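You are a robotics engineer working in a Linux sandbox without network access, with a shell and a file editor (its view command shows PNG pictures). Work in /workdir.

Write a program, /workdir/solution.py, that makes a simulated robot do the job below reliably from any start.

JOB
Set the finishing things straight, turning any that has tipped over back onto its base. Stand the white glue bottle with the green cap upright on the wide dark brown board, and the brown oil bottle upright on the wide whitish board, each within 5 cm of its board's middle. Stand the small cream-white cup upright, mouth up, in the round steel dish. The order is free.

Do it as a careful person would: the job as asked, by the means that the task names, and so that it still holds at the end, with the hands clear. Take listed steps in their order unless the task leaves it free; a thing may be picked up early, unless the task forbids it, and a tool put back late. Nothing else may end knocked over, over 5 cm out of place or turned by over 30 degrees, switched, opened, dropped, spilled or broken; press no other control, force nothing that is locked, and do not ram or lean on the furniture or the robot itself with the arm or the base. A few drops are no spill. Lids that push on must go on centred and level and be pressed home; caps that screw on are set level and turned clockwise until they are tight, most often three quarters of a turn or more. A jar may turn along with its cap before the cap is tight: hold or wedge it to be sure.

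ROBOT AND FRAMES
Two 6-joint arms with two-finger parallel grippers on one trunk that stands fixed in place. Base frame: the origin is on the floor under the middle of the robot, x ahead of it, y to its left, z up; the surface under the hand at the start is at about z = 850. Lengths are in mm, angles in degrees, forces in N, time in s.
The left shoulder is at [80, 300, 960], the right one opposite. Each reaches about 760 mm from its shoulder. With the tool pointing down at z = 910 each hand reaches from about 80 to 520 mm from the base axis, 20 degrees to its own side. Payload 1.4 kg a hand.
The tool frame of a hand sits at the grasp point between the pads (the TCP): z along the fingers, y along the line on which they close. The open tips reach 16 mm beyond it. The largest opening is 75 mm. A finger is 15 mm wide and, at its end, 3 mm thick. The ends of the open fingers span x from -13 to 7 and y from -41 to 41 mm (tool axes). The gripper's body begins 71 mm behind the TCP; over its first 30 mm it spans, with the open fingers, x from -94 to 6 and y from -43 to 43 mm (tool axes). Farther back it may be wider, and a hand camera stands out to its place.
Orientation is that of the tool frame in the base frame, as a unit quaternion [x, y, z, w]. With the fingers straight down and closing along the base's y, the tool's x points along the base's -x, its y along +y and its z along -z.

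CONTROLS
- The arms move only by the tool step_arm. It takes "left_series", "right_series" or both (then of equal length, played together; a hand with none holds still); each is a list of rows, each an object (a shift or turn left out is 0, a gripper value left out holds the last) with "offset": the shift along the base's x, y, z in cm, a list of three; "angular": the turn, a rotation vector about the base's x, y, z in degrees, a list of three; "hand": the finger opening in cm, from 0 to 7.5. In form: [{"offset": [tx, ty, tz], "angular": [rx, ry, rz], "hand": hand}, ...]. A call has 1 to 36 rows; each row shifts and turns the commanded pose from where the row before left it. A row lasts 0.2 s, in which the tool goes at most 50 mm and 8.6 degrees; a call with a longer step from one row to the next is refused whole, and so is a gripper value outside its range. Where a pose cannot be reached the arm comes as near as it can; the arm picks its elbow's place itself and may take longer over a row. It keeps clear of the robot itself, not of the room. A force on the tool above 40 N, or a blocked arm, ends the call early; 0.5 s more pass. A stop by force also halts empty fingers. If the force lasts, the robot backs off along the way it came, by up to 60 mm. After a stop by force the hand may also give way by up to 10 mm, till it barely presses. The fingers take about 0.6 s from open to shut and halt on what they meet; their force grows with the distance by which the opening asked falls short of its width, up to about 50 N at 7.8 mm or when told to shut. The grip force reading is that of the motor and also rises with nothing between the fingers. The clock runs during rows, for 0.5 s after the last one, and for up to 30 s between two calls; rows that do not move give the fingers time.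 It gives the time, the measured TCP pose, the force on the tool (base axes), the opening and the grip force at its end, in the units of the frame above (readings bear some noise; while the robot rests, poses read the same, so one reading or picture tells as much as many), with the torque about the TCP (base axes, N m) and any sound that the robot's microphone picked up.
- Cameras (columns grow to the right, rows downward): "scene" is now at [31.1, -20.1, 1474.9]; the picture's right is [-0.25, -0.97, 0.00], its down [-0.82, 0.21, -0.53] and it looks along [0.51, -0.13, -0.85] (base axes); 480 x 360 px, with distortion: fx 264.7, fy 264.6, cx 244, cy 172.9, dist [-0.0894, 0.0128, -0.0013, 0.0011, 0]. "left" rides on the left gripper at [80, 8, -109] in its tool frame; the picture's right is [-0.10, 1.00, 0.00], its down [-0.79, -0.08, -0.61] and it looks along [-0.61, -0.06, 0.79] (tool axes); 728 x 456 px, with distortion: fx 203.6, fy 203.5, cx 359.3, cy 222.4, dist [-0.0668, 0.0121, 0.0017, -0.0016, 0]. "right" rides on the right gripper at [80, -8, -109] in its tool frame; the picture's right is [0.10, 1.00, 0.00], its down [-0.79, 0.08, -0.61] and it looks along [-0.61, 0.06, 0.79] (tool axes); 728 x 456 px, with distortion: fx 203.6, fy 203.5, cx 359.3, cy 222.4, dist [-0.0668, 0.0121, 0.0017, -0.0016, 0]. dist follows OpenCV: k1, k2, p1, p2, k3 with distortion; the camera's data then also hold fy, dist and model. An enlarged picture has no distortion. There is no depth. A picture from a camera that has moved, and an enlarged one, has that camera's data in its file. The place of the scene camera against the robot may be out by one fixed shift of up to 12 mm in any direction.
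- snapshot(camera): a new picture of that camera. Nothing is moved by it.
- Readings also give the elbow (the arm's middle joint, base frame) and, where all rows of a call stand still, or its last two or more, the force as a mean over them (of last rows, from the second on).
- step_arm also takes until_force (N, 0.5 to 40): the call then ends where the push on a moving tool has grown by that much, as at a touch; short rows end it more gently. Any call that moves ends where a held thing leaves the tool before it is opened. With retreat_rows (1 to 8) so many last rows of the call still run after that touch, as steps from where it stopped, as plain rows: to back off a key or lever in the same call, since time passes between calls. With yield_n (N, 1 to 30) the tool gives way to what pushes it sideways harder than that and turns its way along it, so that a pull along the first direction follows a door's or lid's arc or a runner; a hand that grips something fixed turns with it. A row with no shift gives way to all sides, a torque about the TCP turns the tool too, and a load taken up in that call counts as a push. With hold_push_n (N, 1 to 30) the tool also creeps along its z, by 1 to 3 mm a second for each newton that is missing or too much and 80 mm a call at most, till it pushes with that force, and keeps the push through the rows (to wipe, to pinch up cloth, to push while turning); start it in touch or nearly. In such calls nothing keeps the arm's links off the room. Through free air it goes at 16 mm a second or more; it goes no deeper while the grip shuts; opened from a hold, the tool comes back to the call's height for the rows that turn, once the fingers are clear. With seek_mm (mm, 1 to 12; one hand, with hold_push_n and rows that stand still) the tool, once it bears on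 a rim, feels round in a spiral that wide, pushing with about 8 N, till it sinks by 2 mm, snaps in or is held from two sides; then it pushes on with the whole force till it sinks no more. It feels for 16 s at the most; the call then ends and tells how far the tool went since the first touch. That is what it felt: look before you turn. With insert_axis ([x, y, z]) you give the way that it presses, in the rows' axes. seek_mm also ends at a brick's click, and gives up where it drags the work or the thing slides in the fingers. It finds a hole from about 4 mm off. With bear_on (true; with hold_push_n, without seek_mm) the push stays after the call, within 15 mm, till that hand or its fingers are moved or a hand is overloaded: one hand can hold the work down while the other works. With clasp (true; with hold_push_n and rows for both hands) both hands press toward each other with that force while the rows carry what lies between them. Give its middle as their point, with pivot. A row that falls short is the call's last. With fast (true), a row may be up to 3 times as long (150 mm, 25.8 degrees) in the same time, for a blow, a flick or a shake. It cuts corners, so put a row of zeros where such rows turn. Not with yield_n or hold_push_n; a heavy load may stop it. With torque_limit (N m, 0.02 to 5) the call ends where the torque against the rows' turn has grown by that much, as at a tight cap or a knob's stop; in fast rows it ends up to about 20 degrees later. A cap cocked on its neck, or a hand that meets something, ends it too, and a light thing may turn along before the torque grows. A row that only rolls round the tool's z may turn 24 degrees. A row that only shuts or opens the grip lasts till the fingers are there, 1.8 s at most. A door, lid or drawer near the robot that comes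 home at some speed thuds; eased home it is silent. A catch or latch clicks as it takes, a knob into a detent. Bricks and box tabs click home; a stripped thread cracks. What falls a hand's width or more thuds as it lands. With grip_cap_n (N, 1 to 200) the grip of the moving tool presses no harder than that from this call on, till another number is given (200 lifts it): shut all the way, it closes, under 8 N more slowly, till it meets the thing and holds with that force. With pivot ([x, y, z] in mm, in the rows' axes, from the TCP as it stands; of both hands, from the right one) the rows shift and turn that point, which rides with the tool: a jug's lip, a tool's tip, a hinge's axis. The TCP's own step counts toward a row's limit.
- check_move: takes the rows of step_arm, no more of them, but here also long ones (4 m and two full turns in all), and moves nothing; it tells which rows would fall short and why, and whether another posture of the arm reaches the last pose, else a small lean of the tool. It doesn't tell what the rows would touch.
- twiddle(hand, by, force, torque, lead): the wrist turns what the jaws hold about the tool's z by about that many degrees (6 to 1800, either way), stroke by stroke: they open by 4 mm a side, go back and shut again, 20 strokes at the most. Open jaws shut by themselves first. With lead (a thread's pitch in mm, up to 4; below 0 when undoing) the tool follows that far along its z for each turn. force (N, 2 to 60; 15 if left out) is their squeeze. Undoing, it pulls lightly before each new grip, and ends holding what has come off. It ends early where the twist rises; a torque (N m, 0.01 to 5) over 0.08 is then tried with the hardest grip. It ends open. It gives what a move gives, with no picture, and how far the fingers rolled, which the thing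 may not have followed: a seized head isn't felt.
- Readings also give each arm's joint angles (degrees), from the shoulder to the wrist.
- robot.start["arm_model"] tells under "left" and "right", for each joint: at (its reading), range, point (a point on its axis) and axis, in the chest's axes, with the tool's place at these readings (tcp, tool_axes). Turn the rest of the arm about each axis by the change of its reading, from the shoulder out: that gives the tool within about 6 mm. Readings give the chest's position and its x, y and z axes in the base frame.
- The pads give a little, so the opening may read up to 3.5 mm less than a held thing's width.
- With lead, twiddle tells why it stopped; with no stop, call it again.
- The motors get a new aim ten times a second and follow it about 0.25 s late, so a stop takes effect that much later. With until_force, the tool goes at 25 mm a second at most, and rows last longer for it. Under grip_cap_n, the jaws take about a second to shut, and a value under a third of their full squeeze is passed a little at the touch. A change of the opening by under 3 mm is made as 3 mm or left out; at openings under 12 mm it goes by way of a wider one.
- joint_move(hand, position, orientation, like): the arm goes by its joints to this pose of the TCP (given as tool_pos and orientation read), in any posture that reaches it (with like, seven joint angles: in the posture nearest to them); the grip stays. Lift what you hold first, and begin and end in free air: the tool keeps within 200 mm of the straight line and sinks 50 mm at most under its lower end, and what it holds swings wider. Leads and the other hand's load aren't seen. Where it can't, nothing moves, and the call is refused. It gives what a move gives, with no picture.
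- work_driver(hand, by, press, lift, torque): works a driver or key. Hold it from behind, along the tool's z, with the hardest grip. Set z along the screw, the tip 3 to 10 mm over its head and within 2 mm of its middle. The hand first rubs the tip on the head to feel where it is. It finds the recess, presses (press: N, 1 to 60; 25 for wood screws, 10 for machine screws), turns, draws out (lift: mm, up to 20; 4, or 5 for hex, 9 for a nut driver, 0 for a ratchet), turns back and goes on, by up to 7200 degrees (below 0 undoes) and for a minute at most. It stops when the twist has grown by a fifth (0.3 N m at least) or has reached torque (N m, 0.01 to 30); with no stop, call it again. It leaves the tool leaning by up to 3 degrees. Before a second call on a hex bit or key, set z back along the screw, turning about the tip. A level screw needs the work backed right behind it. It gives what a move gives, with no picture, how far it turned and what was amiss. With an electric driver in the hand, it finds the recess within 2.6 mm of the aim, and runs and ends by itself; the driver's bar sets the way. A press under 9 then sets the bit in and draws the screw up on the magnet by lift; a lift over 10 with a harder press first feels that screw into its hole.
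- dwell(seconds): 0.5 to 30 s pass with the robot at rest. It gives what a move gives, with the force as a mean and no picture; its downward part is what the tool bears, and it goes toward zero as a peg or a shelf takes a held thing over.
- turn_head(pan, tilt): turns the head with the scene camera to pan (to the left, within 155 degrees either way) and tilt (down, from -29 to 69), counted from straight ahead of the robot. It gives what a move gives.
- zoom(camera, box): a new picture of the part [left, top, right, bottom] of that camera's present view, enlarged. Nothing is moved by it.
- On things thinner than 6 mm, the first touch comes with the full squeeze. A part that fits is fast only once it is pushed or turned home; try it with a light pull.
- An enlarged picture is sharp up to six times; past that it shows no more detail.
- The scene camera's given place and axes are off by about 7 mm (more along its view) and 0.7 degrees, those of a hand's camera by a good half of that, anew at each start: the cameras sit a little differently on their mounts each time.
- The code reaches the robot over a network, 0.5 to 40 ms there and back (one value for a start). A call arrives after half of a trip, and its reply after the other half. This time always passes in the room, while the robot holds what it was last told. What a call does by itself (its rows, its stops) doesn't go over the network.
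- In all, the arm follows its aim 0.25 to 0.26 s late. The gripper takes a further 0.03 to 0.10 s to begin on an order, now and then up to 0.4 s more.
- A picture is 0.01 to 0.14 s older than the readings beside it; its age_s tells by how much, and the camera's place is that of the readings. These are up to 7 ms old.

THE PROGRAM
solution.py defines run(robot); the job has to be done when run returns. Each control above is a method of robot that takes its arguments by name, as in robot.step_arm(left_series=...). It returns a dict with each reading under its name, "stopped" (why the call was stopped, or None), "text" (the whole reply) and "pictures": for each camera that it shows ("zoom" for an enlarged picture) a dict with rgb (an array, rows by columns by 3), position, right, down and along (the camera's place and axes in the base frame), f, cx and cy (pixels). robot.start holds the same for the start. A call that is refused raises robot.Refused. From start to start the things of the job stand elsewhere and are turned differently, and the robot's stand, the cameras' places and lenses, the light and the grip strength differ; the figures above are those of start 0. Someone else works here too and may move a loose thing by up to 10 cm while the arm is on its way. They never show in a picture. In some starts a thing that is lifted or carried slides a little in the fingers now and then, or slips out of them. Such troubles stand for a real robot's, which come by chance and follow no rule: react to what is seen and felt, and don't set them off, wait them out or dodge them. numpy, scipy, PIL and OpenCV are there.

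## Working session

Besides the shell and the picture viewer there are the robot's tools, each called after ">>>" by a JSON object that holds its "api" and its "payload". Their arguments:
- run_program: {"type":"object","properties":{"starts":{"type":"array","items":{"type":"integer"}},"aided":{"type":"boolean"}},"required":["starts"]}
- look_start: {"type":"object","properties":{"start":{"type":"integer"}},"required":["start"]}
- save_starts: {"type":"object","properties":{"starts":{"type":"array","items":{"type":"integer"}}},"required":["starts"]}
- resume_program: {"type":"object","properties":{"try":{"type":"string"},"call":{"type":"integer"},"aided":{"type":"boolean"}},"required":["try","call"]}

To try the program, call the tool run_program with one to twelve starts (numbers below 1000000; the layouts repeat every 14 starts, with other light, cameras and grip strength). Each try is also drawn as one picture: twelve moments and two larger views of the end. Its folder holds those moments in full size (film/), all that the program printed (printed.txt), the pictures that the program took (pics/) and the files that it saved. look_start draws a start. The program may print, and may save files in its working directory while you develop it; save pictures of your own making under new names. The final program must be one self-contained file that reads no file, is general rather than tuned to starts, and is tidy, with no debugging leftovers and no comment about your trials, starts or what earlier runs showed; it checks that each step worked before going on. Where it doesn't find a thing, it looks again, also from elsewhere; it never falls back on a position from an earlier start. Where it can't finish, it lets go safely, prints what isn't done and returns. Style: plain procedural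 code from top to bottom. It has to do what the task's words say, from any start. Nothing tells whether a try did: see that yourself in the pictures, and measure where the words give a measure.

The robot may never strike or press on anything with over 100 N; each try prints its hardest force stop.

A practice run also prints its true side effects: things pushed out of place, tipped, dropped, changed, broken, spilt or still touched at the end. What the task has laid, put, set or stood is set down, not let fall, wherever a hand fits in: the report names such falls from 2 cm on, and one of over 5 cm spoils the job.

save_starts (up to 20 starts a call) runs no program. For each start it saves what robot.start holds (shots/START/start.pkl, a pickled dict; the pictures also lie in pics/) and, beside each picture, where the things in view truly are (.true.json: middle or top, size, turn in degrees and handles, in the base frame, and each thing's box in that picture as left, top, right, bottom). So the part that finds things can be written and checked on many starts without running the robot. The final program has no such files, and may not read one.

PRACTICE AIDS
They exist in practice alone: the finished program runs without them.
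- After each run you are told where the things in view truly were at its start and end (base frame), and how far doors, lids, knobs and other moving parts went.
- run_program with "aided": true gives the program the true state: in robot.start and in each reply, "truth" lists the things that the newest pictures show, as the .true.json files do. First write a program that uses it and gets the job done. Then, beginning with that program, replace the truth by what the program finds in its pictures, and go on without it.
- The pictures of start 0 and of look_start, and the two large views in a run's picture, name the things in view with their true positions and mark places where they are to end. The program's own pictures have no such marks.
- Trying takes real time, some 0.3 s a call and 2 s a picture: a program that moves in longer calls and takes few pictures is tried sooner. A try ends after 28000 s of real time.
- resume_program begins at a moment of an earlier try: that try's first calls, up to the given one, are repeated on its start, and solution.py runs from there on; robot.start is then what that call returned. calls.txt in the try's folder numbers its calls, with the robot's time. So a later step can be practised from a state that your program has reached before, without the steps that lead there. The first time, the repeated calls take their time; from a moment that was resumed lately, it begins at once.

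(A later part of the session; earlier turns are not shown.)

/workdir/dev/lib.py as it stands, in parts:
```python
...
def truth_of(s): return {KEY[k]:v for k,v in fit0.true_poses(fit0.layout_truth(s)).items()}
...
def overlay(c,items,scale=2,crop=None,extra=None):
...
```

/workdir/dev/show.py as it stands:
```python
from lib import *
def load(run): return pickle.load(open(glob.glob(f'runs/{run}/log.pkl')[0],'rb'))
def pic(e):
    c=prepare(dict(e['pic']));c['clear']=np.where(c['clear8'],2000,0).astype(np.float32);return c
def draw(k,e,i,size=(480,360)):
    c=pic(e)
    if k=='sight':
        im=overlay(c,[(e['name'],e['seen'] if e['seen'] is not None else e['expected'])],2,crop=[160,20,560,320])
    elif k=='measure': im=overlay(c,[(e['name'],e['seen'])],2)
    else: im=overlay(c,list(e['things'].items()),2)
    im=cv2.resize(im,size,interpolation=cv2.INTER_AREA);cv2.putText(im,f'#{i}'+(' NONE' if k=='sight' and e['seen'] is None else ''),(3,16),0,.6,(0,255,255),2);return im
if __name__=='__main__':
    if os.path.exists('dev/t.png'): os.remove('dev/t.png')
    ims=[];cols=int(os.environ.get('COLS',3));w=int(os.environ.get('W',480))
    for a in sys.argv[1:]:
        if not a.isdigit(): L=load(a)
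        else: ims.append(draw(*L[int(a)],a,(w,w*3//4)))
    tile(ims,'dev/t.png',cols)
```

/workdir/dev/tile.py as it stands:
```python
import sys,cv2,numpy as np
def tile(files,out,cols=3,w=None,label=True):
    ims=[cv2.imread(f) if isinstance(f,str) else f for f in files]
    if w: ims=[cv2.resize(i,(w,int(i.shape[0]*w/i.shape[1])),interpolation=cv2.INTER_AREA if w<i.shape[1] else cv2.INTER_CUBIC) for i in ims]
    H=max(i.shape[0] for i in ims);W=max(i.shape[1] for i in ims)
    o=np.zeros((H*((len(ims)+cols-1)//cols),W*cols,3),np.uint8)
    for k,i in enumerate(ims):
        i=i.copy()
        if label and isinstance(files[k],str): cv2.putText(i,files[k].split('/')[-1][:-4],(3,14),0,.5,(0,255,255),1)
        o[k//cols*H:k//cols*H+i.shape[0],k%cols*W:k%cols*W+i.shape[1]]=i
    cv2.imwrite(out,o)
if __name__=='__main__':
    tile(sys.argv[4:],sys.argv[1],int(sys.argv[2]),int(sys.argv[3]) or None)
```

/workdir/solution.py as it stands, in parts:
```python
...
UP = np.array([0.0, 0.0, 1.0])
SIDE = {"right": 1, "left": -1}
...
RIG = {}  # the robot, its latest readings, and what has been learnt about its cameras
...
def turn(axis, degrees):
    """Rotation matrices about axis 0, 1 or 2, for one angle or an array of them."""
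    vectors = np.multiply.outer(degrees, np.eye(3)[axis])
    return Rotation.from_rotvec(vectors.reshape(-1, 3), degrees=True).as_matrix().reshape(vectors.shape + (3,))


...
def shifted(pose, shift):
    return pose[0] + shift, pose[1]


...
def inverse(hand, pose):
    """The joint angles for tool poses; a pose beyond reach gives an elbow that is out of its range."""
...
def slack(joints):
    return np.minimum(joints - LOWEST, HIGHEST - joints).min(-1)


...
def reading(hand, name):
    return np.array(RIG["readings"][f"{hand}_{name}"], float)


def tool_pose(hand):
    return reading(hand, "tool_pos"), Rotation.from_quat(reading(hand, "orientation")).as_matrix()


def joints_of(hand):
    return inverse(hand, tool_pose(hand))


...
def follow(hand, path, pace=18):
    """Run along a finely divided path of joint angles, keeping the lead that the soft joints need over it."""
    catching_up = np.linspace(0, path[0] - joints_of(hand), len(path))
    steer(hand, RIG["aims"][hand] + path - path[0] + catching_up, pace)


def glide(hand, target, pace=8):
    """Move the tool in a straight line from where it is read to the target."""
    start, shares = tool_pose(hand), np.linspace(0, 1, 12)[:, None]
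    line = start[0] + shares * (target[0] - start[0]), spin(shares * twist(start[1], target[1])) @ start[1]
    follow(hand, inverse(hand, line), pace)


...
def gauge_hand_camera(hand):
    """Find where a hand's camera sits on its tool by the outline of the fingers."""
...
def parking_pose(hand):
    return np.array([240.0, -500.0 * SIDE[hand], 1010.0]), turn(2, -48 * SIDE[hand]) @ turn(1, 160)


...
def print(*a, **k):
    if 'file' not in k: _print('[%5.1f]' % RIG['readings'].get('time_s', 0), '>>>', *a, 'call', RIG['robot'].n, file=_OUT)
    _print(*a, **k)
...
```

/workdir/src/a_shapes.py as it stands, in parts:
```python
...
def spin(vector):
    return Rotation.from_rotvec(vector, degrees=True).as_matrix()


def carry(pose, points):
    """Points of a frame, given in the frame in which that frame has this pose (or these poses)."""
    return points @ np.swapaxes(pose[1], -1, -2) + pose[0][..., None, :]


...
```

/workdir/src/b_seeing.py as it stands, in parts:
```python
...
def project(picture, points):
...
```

View /workdir/dev/t.png

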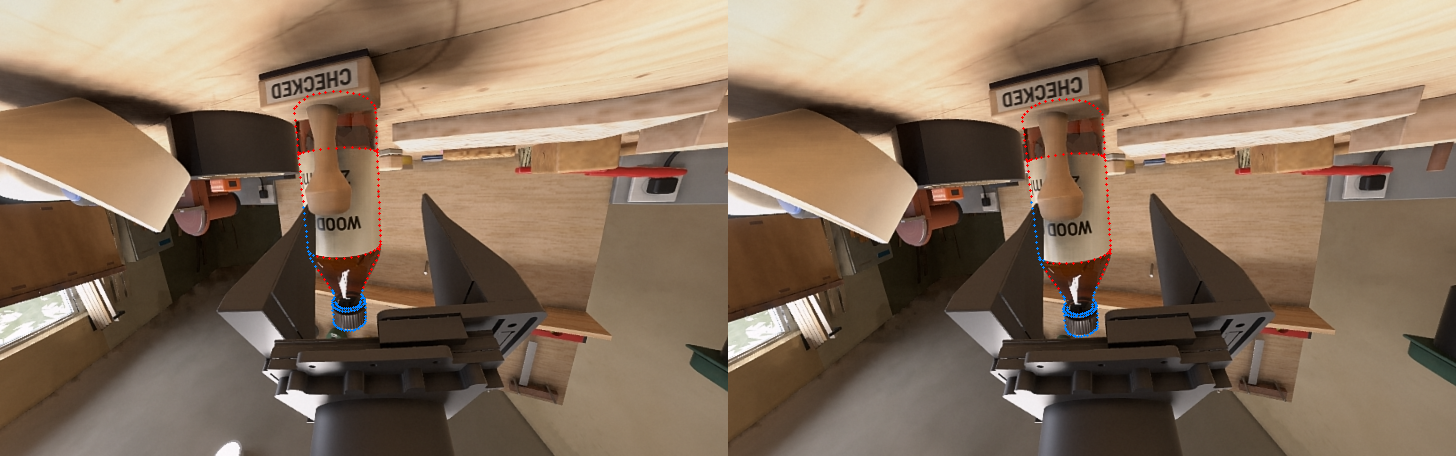

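```bash
cd /workdir && python - <<'E'
import json
t=json.load(open('shots/4/pics/000_left.true.json'));print(type(t));print(json.dumps(t)[:900])
E
cat > dev/exp3.py <<'E'

import pickle
def run(robot):
    RIG.update({"robot": robot, "readings": robot.start, "head shift": np.zeros(3)})
    RIG["aims"] = {hand: joints_of(hand) for hand in SIDE}
    log = []
    def snap(hand, tag):
        r = robot.snapshot(camera=hand)
        log.append(dict(hand=hand, tag=tag, pic=r['pictures'][hand], truth=r.get('truth'), tool=tool_pose(hand), aim=RIG['aims'][hand].copy(), mount=RIG.get(hand), opening=reading(hand, 'opening')))
    for hand in SIDE:
        glide(hand, shifted(tool_pose(hand), 100 * UP), 18)
        follow(hand, np.linspace(joints_of(hand), inverse(hand, parking_pose(hand)), 100))
        gauge_hand_camera(hand)
    for hand, s in SIDE.items():
        poses = [(300, 300, 1080, 0, 160, 0), (300, 300, 1100, 0, 130, 0), (330, 300, 1120, 0, 110, 0), (330, 220, 1120, 30, 125, 0), (330, 220, 1120, 30, 125, 70),
                 (330, 220, 1120, 30, 125, -70), (330, 220, 1120, -10, 125, 0), (330, 220, 1120, 60, 125, 0), (450, 250, 1130, 10, 140, 0), (480, 280, 1100, 10, 160, 0), (560, 280, 1130, 5, 135, 0), (400, 280, 1060, 0, 175, 0), (400, 280, 1060, 0, 175, 85), (300, 300, 1080, 0, 160, 0)]
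        for x, y, z, heading, slope, roll in poses:
            target = np.array([x, -y * s, z], float), turn(2, heading * s) @ turn(1, slope) @ turn(2, roll)
            q = inverse(hand, target)
            if slack(q) < 2:
                print('skip', hand, x, y, z, heading, slope, roll, q.round()); continue
            follow(hand, np.linspace(joints_of(hand), q, 60))
            snap(hand, (x, y, z, heading, slope, roll))
        follow(hand, np.linspace(joints_of(hand), inverse(hand, parking_pose(hand)), 100))
        snap(hand, 'park')
    pickle.dump(log, open('log.pkl', 'wb'))
E
cat src/[a-f]_*.py dev/exp3.py > solution.py; cat > /tmp/c.py <<'E'
import sys;sys.path.insert(0,'/workdir/dev')
from lib import *
for x, y, z, heading, slope, roll in [(300, 300, 1080, 0, 160, 0), (300, 300, 1100, 0, 130, 0), (330, 300, 1120, 0, 110, 0), (330, 220, 1120, 30, 125, 0), (330, 220, 1120, 30, 125, 70),
                 (330, 220, 1120, 30, 125, -70), (330, 220, 1120, -10, 125, 0), (330, 220, 1120, 60, 125, 0), (450, 250, 1130, 10, 140, 0), (480, 280, 1100, 10, 160, 0), (560, 280, 1130, 5, 135, 0), (400, 280, 1060, 0, 175, 0), (400, 280, 1060, 0, 175, 85)]:
    q=inverse('right',(np.array([x,-y,z],float),turn(2,heading)@turn(1,slope)@turn(2,roll)));print(q.round(),slack(q).round())
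E
python /tmp/c.py
```

```text
<class 'dict'>
{"time_s": 0.0, "things": [{"name": "glue bottle", "centre": [441.0, -253.0, 879.0], "size": [60.0, 60.0, 168.0], "yaw": -1.0, "tilt": 90, "foot_top_z": [842.0, 916.0]}, {"name": "walnut board", "centre": [650.0, 10.0, 861.0], "size": [240.0, 110.0, 22.0], "yaw": -82.0, "tilt": 0, "foot_top_z": [850.0, 872.0], "box": [102, 345, 273, 384]}, {"name": "oil bottle", "centre": [514.0, 155.0, 944.0], "size": [64.0, 64.0, 188.0], "yaw": -90.0, "tilt": 0, "foot_top_z": [850.0, 1038.0], "box": [95, 283, 261, 462]}, {"name": "ash board", "centre": [646.0, 303.0, 860.0], "size": [240.0, 110.0, 20.0], "yaw": 90.0, "tilt": 0, "foot_top_z": [850.0, 870.0], "box": [315, 334, 378, 339]}, {"name": "oil dish", "centre": [423.0, 27.0, 891.0], "size": [90.0, 88.0, 46.0], "yaw": -85.0, "tilt": 46, "foot_top_z": [838.0, 944.0], "box": [-37, 204, 118, 333]}, {"name": "spare dish", "top": [572.0, -327.0, 864.0]
[  0. -11.  91.  80.  -0.   0.] 8.0
[  0. -37. 113.  54.  -0.   0.] 34.0
[  0. -46. 126.  30.  -0.   0.] 42.0
[  8. -30. 109.  48. -18. -13.] 40.0
[ -6. -30. 113.  47. -29.  47.] 41.0
[ 21. -38. 118.  46.  -8. -75.] 42.0
[ 32. -26. 105.  54.  33.  27.] 34.0
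[ -4. -16.  97.  68. -48. -50.] 20.0
[ 7.  7. 69. 65. -2. -3.] 23.0
[  2.  43.  14. 103.  -3.  -7.] -15.0
[ 2. 31. 38. 66. -2. -2.] 16.0
[ 3. 26. 53. 96.  0.  3.] -8.0
[-4. 14. 70. 91. -0. 81.] -3.0
```

```bash
cd /workdir && python - <<'E'
s=open('dev/exp3.py').read()
a=s.index('        poses = ');b=s.index('        for x, y')
P='''[(300, 300, 1080, 0, 160, 0), (330, 300, 1120, 0, 115, 0), (330, 220, 1120, 30, 125, 0), (330, 220, 1120, 30, 125, 70),
                 (330, 220, 1120, 30, 125, -70), (330, 220, 1120, -10, 125, 0), (330, 220, 1120, 60, 125, 0), (450, 280, 1130, 10, 140, 0), (560, 330, 1130, 5, 135, 0), (680, 340, 1090, 5, 115, 0),
                 (470, 380, 1060, 10, 110, 0), (440, 380, 1010, 15, 110, 0), (470, 380, 1010, 15, 125, 0), (400, 380, 1020, 0, 170, 0), (400, 380, 1020, 0, 170, 85), (300, 300, 1080, 0, 160, 0)]'''
s=s[:a]+'        poses = '+P+'\n'+s[b:]
open('dev/exp3.py','w').write(s)
open('/tmp/c.py','w').write('''import sys;sys.path.insert(0,'/workdir/dev')
from lib import *
for x, y, z, heading, slope, roll in '''+P+''':
    q=inverse('right',(np.array([x,-y,z],float),turn(2,heading)@turn(1,slope)@turn(2,roll)));print(q.round(),slack(q).round())
''')
E
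python /tmp/c.py; cat src/[a-f]_*.py dev/exp3.py > solution.py
```

```text
[  0. -11.  91.  80.  -0.   0.] 8.0
[  0. -42. 121.  36.  -0.   0.] 46.0
[  8. -30. 109.  48. -18. -13.] 40.0
[ -6. -30. 113.  47. -29.  47.] 41.0
[ 21. -38. 118.  46.  -8. -75.] 42.0
[ 32. -26. 105.  54.  33.  27.] 34.0
[ -4. -16.  97.  68. -48. -50.] 20.0
[ 1.  6. 69. 65. -6. -7.] 23.0
[-5. 32. 37. 67. -7. -7.] 15.0
[ -6.  37.  52.  26. -10.  -5.] 30.0
[-21. -10. 122.   2. -29. -12.] 53.0
[-26. -12. 134.  -6. -38. -16.] 41.0
[-20.  -1. 113.  19. -28. -22.] 60.0
[-13.  19.  73.  79.  -2. -13.] 9.0
[-21.  13.  82.  76.  -4.  64.] 12.0
[  0. -11.  91.  80.  -0.   0.] 8.0
```

>>> {"api": "run_program", "payload": {"starts": [4,2,0], "aided": true}}

```text
start 4: the program ran to its end; ended at 152 s after 76 calls; force stops 0; side effects: none; picture: runs/007_start4/film.png
truly, at the start (base frame, mm): glue bottle middle [441.0, -253.0, 879.0], turned -1.0 degrees; walnut board middle [650.0, 10.0, 861.0], turned -82.0 degrees; oil bottle middle [514.0, 155.0, 944.0], turned -90.0 degrees; ash board middle [646.0, 303.0, 860.0], turned 90.0 degrees; oil dish middle [423.0, 27.0, 891.0], turned -85.0 degrees; spare dish top [572.0, -327.0, 864.0], turned 157.0 degrees; lid middle [438.0, -332.0, 878.0], turned -1.0 degrees; rubber stamp middle [465.0, 170.0, 889.0], turned -96.0 degrees; lid middle [514.0, 155.0, 1033.0], turned -90.0 degrees; tape measure middle [450.0, -110.0, 883.0], turned -90.0 degrees; steel parts dish middle [572.0, -327.0, 871.0], turned 157.0 degrees; duct tape middle [517.0, 40.0, 874.0], turned -90.0 degrees; middle bench drawer middle [529.0, 75.0, 695.0], slid to 0.0 (shut 0.0, open 360.0); oak rail middle [450.0, 620.0, 865.0], turned -90.0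 degrees; right dowel middle [670.0, 510.0, 898.0], slid to 0.0 (shut 0.0, open 14.0); right bench drawer middle [529.0, -515.0, 695.0], slid to 0.0 (shut 0.0, open 360.0)
truly, at the end (base frame, mm): glue bottle middle [441.0, -253.0, 879.0], turned -1.0 degrees; walnut board middle [650.0, 10.0, 861.0], turned -82.0 degrees; oil bottle middle [514.0, 155.0, 944.0], turned -90.0 degrees; ash board middle [646.0, 303.0, 860.0], turned 90.0 degrees; oil dish middle [423.0, 27.0, 891.0], turned -85.0 degrees; spare dish top [572.0, -327.0, 864.0], turned 157.0 degrees; oak rail middle [450.0, 620.0, 865.0], turned -90.0 degrees; lid middle [438.0, -332.0, 878.0], turned -1.0 degrees; vice screw bar middle [235.0, -800.0, 896.0], turned to 0.0 degrees (shut 0.0, open 200.0); vice jaw middle [310.0, -800.0, 920.0], slid to 0.0 (shut 0.0, open 80.0); ash offcut middle [365.0, 740.0, 862.0], turned -60.0 degrees; walnut offcut middle [430.0, 770.0, 862.0], turned -90.0 degrees; oak stick middle [570.0, -630.0, 862.0], turned 0.0 degrees; wood shaving middle [590.0, -450.0, 852.0], turned -128.0 degrees; rubber stamp middle [465.0, 170.0, 889.0], turned -96.0 degrees; wood shaving middle [600.0, -520.0, 853.0], turned 8.0 degrees
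truly, parts that move: middle bench drawer slides from 0 (shut) to 360 (open) mm: 0 at the start, 0 to 0 on the way, 0 at the end; right dowel slides from 0 (shut) to 14 (open) mm: 0 at the start, 0 to 0 on the way, 0 at the end; right bench drawer slides from 0 (shut) to 360 (open) mm: 0 at the start, 0 to 0 on the way, 0 at the end; vice jaw slides from 0 (shut) to 80 (open) mm: 0 at the start, 0 to 0 on the way, 0 at the end; vice screw bar turns from 0 (shut) to 200 (open) degrees: 0 at the start, 0 to 0 on the way, 0 at the end; left dowel slides from 0 (shut) to 14 (open) mm: 0 at the start, 0 to 0 on the way, 0 at the end

start 2: the program ran to its end; ended at 154 s after 76 calls; force stops 0; side effects: none; picture: runs/007_start2/film.png
truly, at the start (base frame, mm): glue bottle middle [491.0, -253.0, 879.0], turned -1.0 degrees; walnut board middle [769.0, -6.0, 861.0], turned -17.0 degrees; oil bottle middle [564.0, 155.0, 944.0], turned -90.0 degrees; ash board middle [695.0, 219.0, 860.0], turned 88.0 degrees; oil dish middle [473.0, 27.0, 891.0], turned -85.0 degrees; spare dish top [633.0, -257.0, 864.0], turned -79.0 degrees; lid middle [488.0, -332.0, 878.0], turned -1.0 degrees; rubber stamp middle [515.0, 170.0, 889.0], turned -96.0 degrees; tape measure middle [500.0, -110.0, 883.0], turned -90.0 degrees; steel parts dish middle [633.0, -257.0, 871.0], turned -79.0 degrees; lid middle [564.0, 155.0, 1033.0], turned -90.0 degrees; duct tape middle [567.0, 40.0, 874.0], turned -90.0 degrees; oak rail middle [500.0, 620.0, 865.0], turned -90.0 degrees; wood shaving middle [650.0, -520.0, 853.0], turned 8.0 degrees; right bench drawer middle [579.0, -515.0, 695.0], slid to 0.0 (shut 0.0, open 360.0); middle bench drawer middle [579.0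, 75.0, 695.0], slid to 0.0 (shut 0.0, open 360.0)
truly, at the end (base frame, mm): glue bottle middle [491.0, -253.0, 879.0], turned -1.0 degrees; walnut board middle [769.0, -6.0, 861.0], turned -17.0 degrees; oil bottle middle [564.0, 155.0, 944.0], turned -90.0 degrees; ash board middle [695.0, 219.0, 860.0], turned 88.0 degrees; oil dish middle [473.0, 27.0, 891.0], turned -85.0 degrees; spare dish top [633.0, -257.0, 864.0], turned -79.0 degrees; oak rail middle [500.0, 620.0, 865.0], turned -90.0 degrees; ash offcut middle [415.0, 740.0, 862.0], turned -60.0 degrees; vice jaw middle [360.0, -800.0, 920.0], slid to 0.0 (shut 0.0, open 80.0); lid middle [488.0, -332.0, 878.0], turned -1.0 degrees; walnut offcut middle [480.0, 770.0, 862.0], turned -90.0 degrees; oak stick middle [620.0, -630.0, 862.0], turned 0.0 degrees; wood shaving middle [640.0, -450.0, 852.0], turned -128.0 degrees; wood shaving middle [650.0, -520.0, 853.0], turned 8.0 degrees
truly, parts that move: right bench drawer slides from 0 (shut) to 360 (open) mm: 0 at the start, 0 to 0 on the way, 0 at the end; middle bench drawer slides from 0 (shut) to 360 (open) mm: 0 at the start, 0 to 0 on the way, 0 at the end; right dowel slides from 0 (shut) to 14 (open) mm: 0 at the start, 0 to 0 on the way, 0 at the end; vice jaw slides from 0 (shut) to 80 (open) mm: 0 at the start, 0 to 0 on the way, 0 at the end; sanding disc turns from 0 (shut) to 360 (open) degrees: 0 at the start, 0 to 0 on the way, 0 at the end; vice screw bar turns from 0 (shut) to 200 (open) degrees: 0 at the start, 0 to 0 on the way, 0 at the end; left dowel slides from 0 (shut) to 14 (open) mm: 0 at the start, 0 to 0 on the way, 0 at the end

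start 0: the program ran to its end; ended at 153 s after 76 calls; force stops 0; side effects: none; picture: runs/007_start0/film.png
truly, at the start (base frame, mm): glue bottle middle [347.0, -272.0, 880.0], turned -17.0 degrees; walnut board middle [714.0, -91.0, 861.0], turned 179.0 degrees; oil bottle middle [514.0, 105.0, 944.0], turned -90.0 degrees; ash board middle [596.0, 229.0, 860.0], turned -5.0 degrees; oil dish middle [423.0, -23.0, 891.0], turned -85.0 degrees; lid middle [323.0, -348.0, 880.0], turned -17.0 degrees; steel parts dish middle [513.0, -377.0, 871.0], turned 128.0 degrees; tape measure middle [450.0, -160.0, 883.0], turned -90.0 degrees; rubber stamp middle [465.0, 120.0, 889.0], turned -96.0 degrees; lid middle [514.0, 105.0, 1033.0], turned -90.0 degrees; oak rail middle [450.0, 570.0, 865.0], turned -90.0 degrees; wood shaving middle [590.0, -500.0, 852.0], turned -128.0 degrees; duct tape middle [517.0, -10.0, 874.0], turned -90.0 degrees; right dowel middle [670.0, 460.0, 898.0], slid to 0.0 (shut 0.0, open 14.0); glue brush middle [720.0, -280.0, 857.0], turned -90.0 degrees; wood shaving middle [600.0, -570.0, 853.0], turned 8.0 degrees
truly, at the end (base frame, mm): glue bottle middle [347.0, -272.0, 880.0], turned -17.0 degrees; walnut board middle [714.0, -91.0, 861.0], turned 179.0 degrees; oil bottle middle [514.0, 105.0, 944.0], turned -90.0 degrees; ash board middle [596.0, 229.0, 860.0], turned -5.0 degrees; oil dish middle [423.0, -23.0, 891.0], turned -85.0 degrees; spare dish top [513.0, -377.0, 864.0], turned 128.0 degrees; lid middle [323.0, -348.0, 880.0], turned -17.0 degrees; oak rail middle [450.0, 570.0, 865.0], turned -90.0 degrees; ash offcut middle [365.0, 690.0, 862.0], turned -60.0 degrees; steel parts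 dish middle [513.0, -377.0, 871.0], turned 128.0 degrees; walnut offcut middle [430.0, 720.0, 862.0], turned -90.0 degrees; vice screw bar middle [235.0, -850.0, 896.0], turned to 0.0 degrees (shut 0.0, open 200.0); vice jaw middle [310.0, -850.0, 920.0], slid to 0.0 (shut 0.0, open 80.0); wood shaving middle [590.0, -500.0, 852.0], turned -128.0 degrees; oak stick middle [570.0, -680.0, 862.0], turned 0.0 degrees; tape measure middle [450.0, -160.0, 883.0], turned -90.0 degrees
truly, parts that move: right dowel slides from 0 (shut) to 14 (open) mm: 0 at the start, 0 to 0 on the way, 0 at the end; middle bench drawer slides from 0 (shut) to 360 (open) mm: 0 at the start, 0 to 0 on the way, 0 at the end; vice jaw slides from 0 (shut) to 80 (open) mm: 0 at the start, 0 to 0 on the way, 0 at the end; vice screw bar turns from 0 (shut) to 200 (open) degrees: 0 at the start, 0 to 0 on the way, 0 at the end; right bench drawer slides from 0 (shut) to 360 (open) mm: 0 at the start, 0 to 0 on the way, 0 at the end; left bench drawer slides from 0 (shut) to 360 (open) mm: 0 at the start, 0 to 0 on the way, 0 at the end; left dowel slides from 0 (shut) to 14 (open) mm: 0 at the start, 0 to 0 on the way, 0 at the end
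```

```bash
cd /workdir && export OMP_NUM_THREADS=1 OPENBLAS_NUM_THREADS=1 && cat > dev/r3.py <<'E'
from show import *
from scipy.optimize import least_squares
def corners(t):
    c=np.array([[x,y,z] for x in(-.5,.5) for y in(-.5,.5) for z in(-.5,.5)])*t['size']
    return c@turn(2,t['yaw']).T+t['centre']
def cam(pic,tool,mount):
    c=dict(pic);c['position']=carry(tool,mount['position'][None])[0]
    for a in('right','down','along'): c[a]=tool[1]@mount[a]
    return c
def box(c,t):
    uv=project(c,corners(t));return np.r_[uv.min(0),uv.max(0)]
if __name__=='__main__':
  for run in sys.argv[1:]:
    L=load(run)
    for e in L:
        T=[t for t in e['truth'] if 'box' in t and 'size' in t and t.get('tilt',9)==0 and t['box'][0]>60 and t['box'][2]<670 and t['box'][1]>0 and t['box'][3]<456]
        q=inverse(e['hand'],e['tool'])
        def tool(x): return e['tool'][0]+x[:3],spin(x[3:])@e['tool'][1]
        def res(x):
            c=cam(e['pic'],tool(x),e['mount']);return np.concatenate([box(c,t)-t['box'] for t in T])
        if len(T)<3: print('few');continue
        r=least_squares(res,np.zeros(6),loss='soft_l1',f_scale=1.0)
        r0=np.concatenate([box(e['pic'],t)-t['box'] for t in T])
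        print(e['hand'][0],q.round(),len(T),'med0 %.1f med %.1f'%(np.median(abs(r0)),np.median(abs(r.fun))),r.x,'dq',inverse(e['hand'],tool(r.x))-q)
E
python dev/r3.py 007_start4
```

```text
few
few
few
few
few
few
few
few
few
few
few
few
few
few
few
few
few
few
few
few
few
few
few
few
few
few
few
few
few
few
few
few
few
few
```

```bash
cd /workdir && export OMP_NUM_THREADS=1 OPENBLAS_NUM_THREADS=1 && cat > /tmp/c.py <<'E'
import sys;sys.path.insert(0,'/workdir/dev')
from show import *
L=load('007_start4')
for t in L[2]['truth'][:6]: print(t)
print(len(L[2]['truth']))
T=truth_of(4)
from r3 import cam
ims=[]
for i in (2,9,10,13,19,26,27,28,30):
    e=L[i];c=cam(e['pic'],e['tool'],e['mount']);ims.append(cv2.resize(overlay(c,list(T.items()),1),(546,342)))
tile(ims,'dev/t.png',3)
E
python /tmp/c.py; ls runs/007_start4/pics | head
```

```text
{'name': 'glue bottle', 'centre': [441.0, -253.0, 879.0], 'size': [60.0, 60.0, 168.0], 'yaw': -1.0, 'tilt': 90, 'foot_top_z': [842.0, 916.0]}
{'name': 'walnut board', 'centre': [650.0, 10.0, 861.0], 'size': [240.0, 110.0, 22.0], 'yaw': -82.0, 'tilt': 0, 'foot_top_z': [850.0, 872.0]}
{'name': 'oil bottle', 'centre': [514.0, 155.0, 944.0], 'size': [64.0, 64.0, 188.0], 'yaw': -90.0, 'tilt': 0, 'foot_top_z': [850.0, 1038.0]}
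{'name': 'ash board', 'centre': [646.0, 303.0, 860.0], 'size': [240.0, 110.0, 20.0], 'yaw': 90.0, 'tilt': 0, 'foot_top_z': [850.0, 870.0]}
{'name': 'oil dish', 'centre': [423.0, 27.0, 891.0], 'size': [90.0, 88.0, 46.0], 'yaw': -85.0, 'tilt': 46, 'foot_top_z': [838.0, 944.0]}
{'name': 'spare dish', 'top': [572.0, -327.0, 864.0], 'size': [94.0, 94.0], 'yaw': 157.0}
15
000_left.json
000_left.png
000_right.json
000_right.png
000_scene.json
000_scene.png
004_right.json
004_right.png
008_left.json
008_left.png
```

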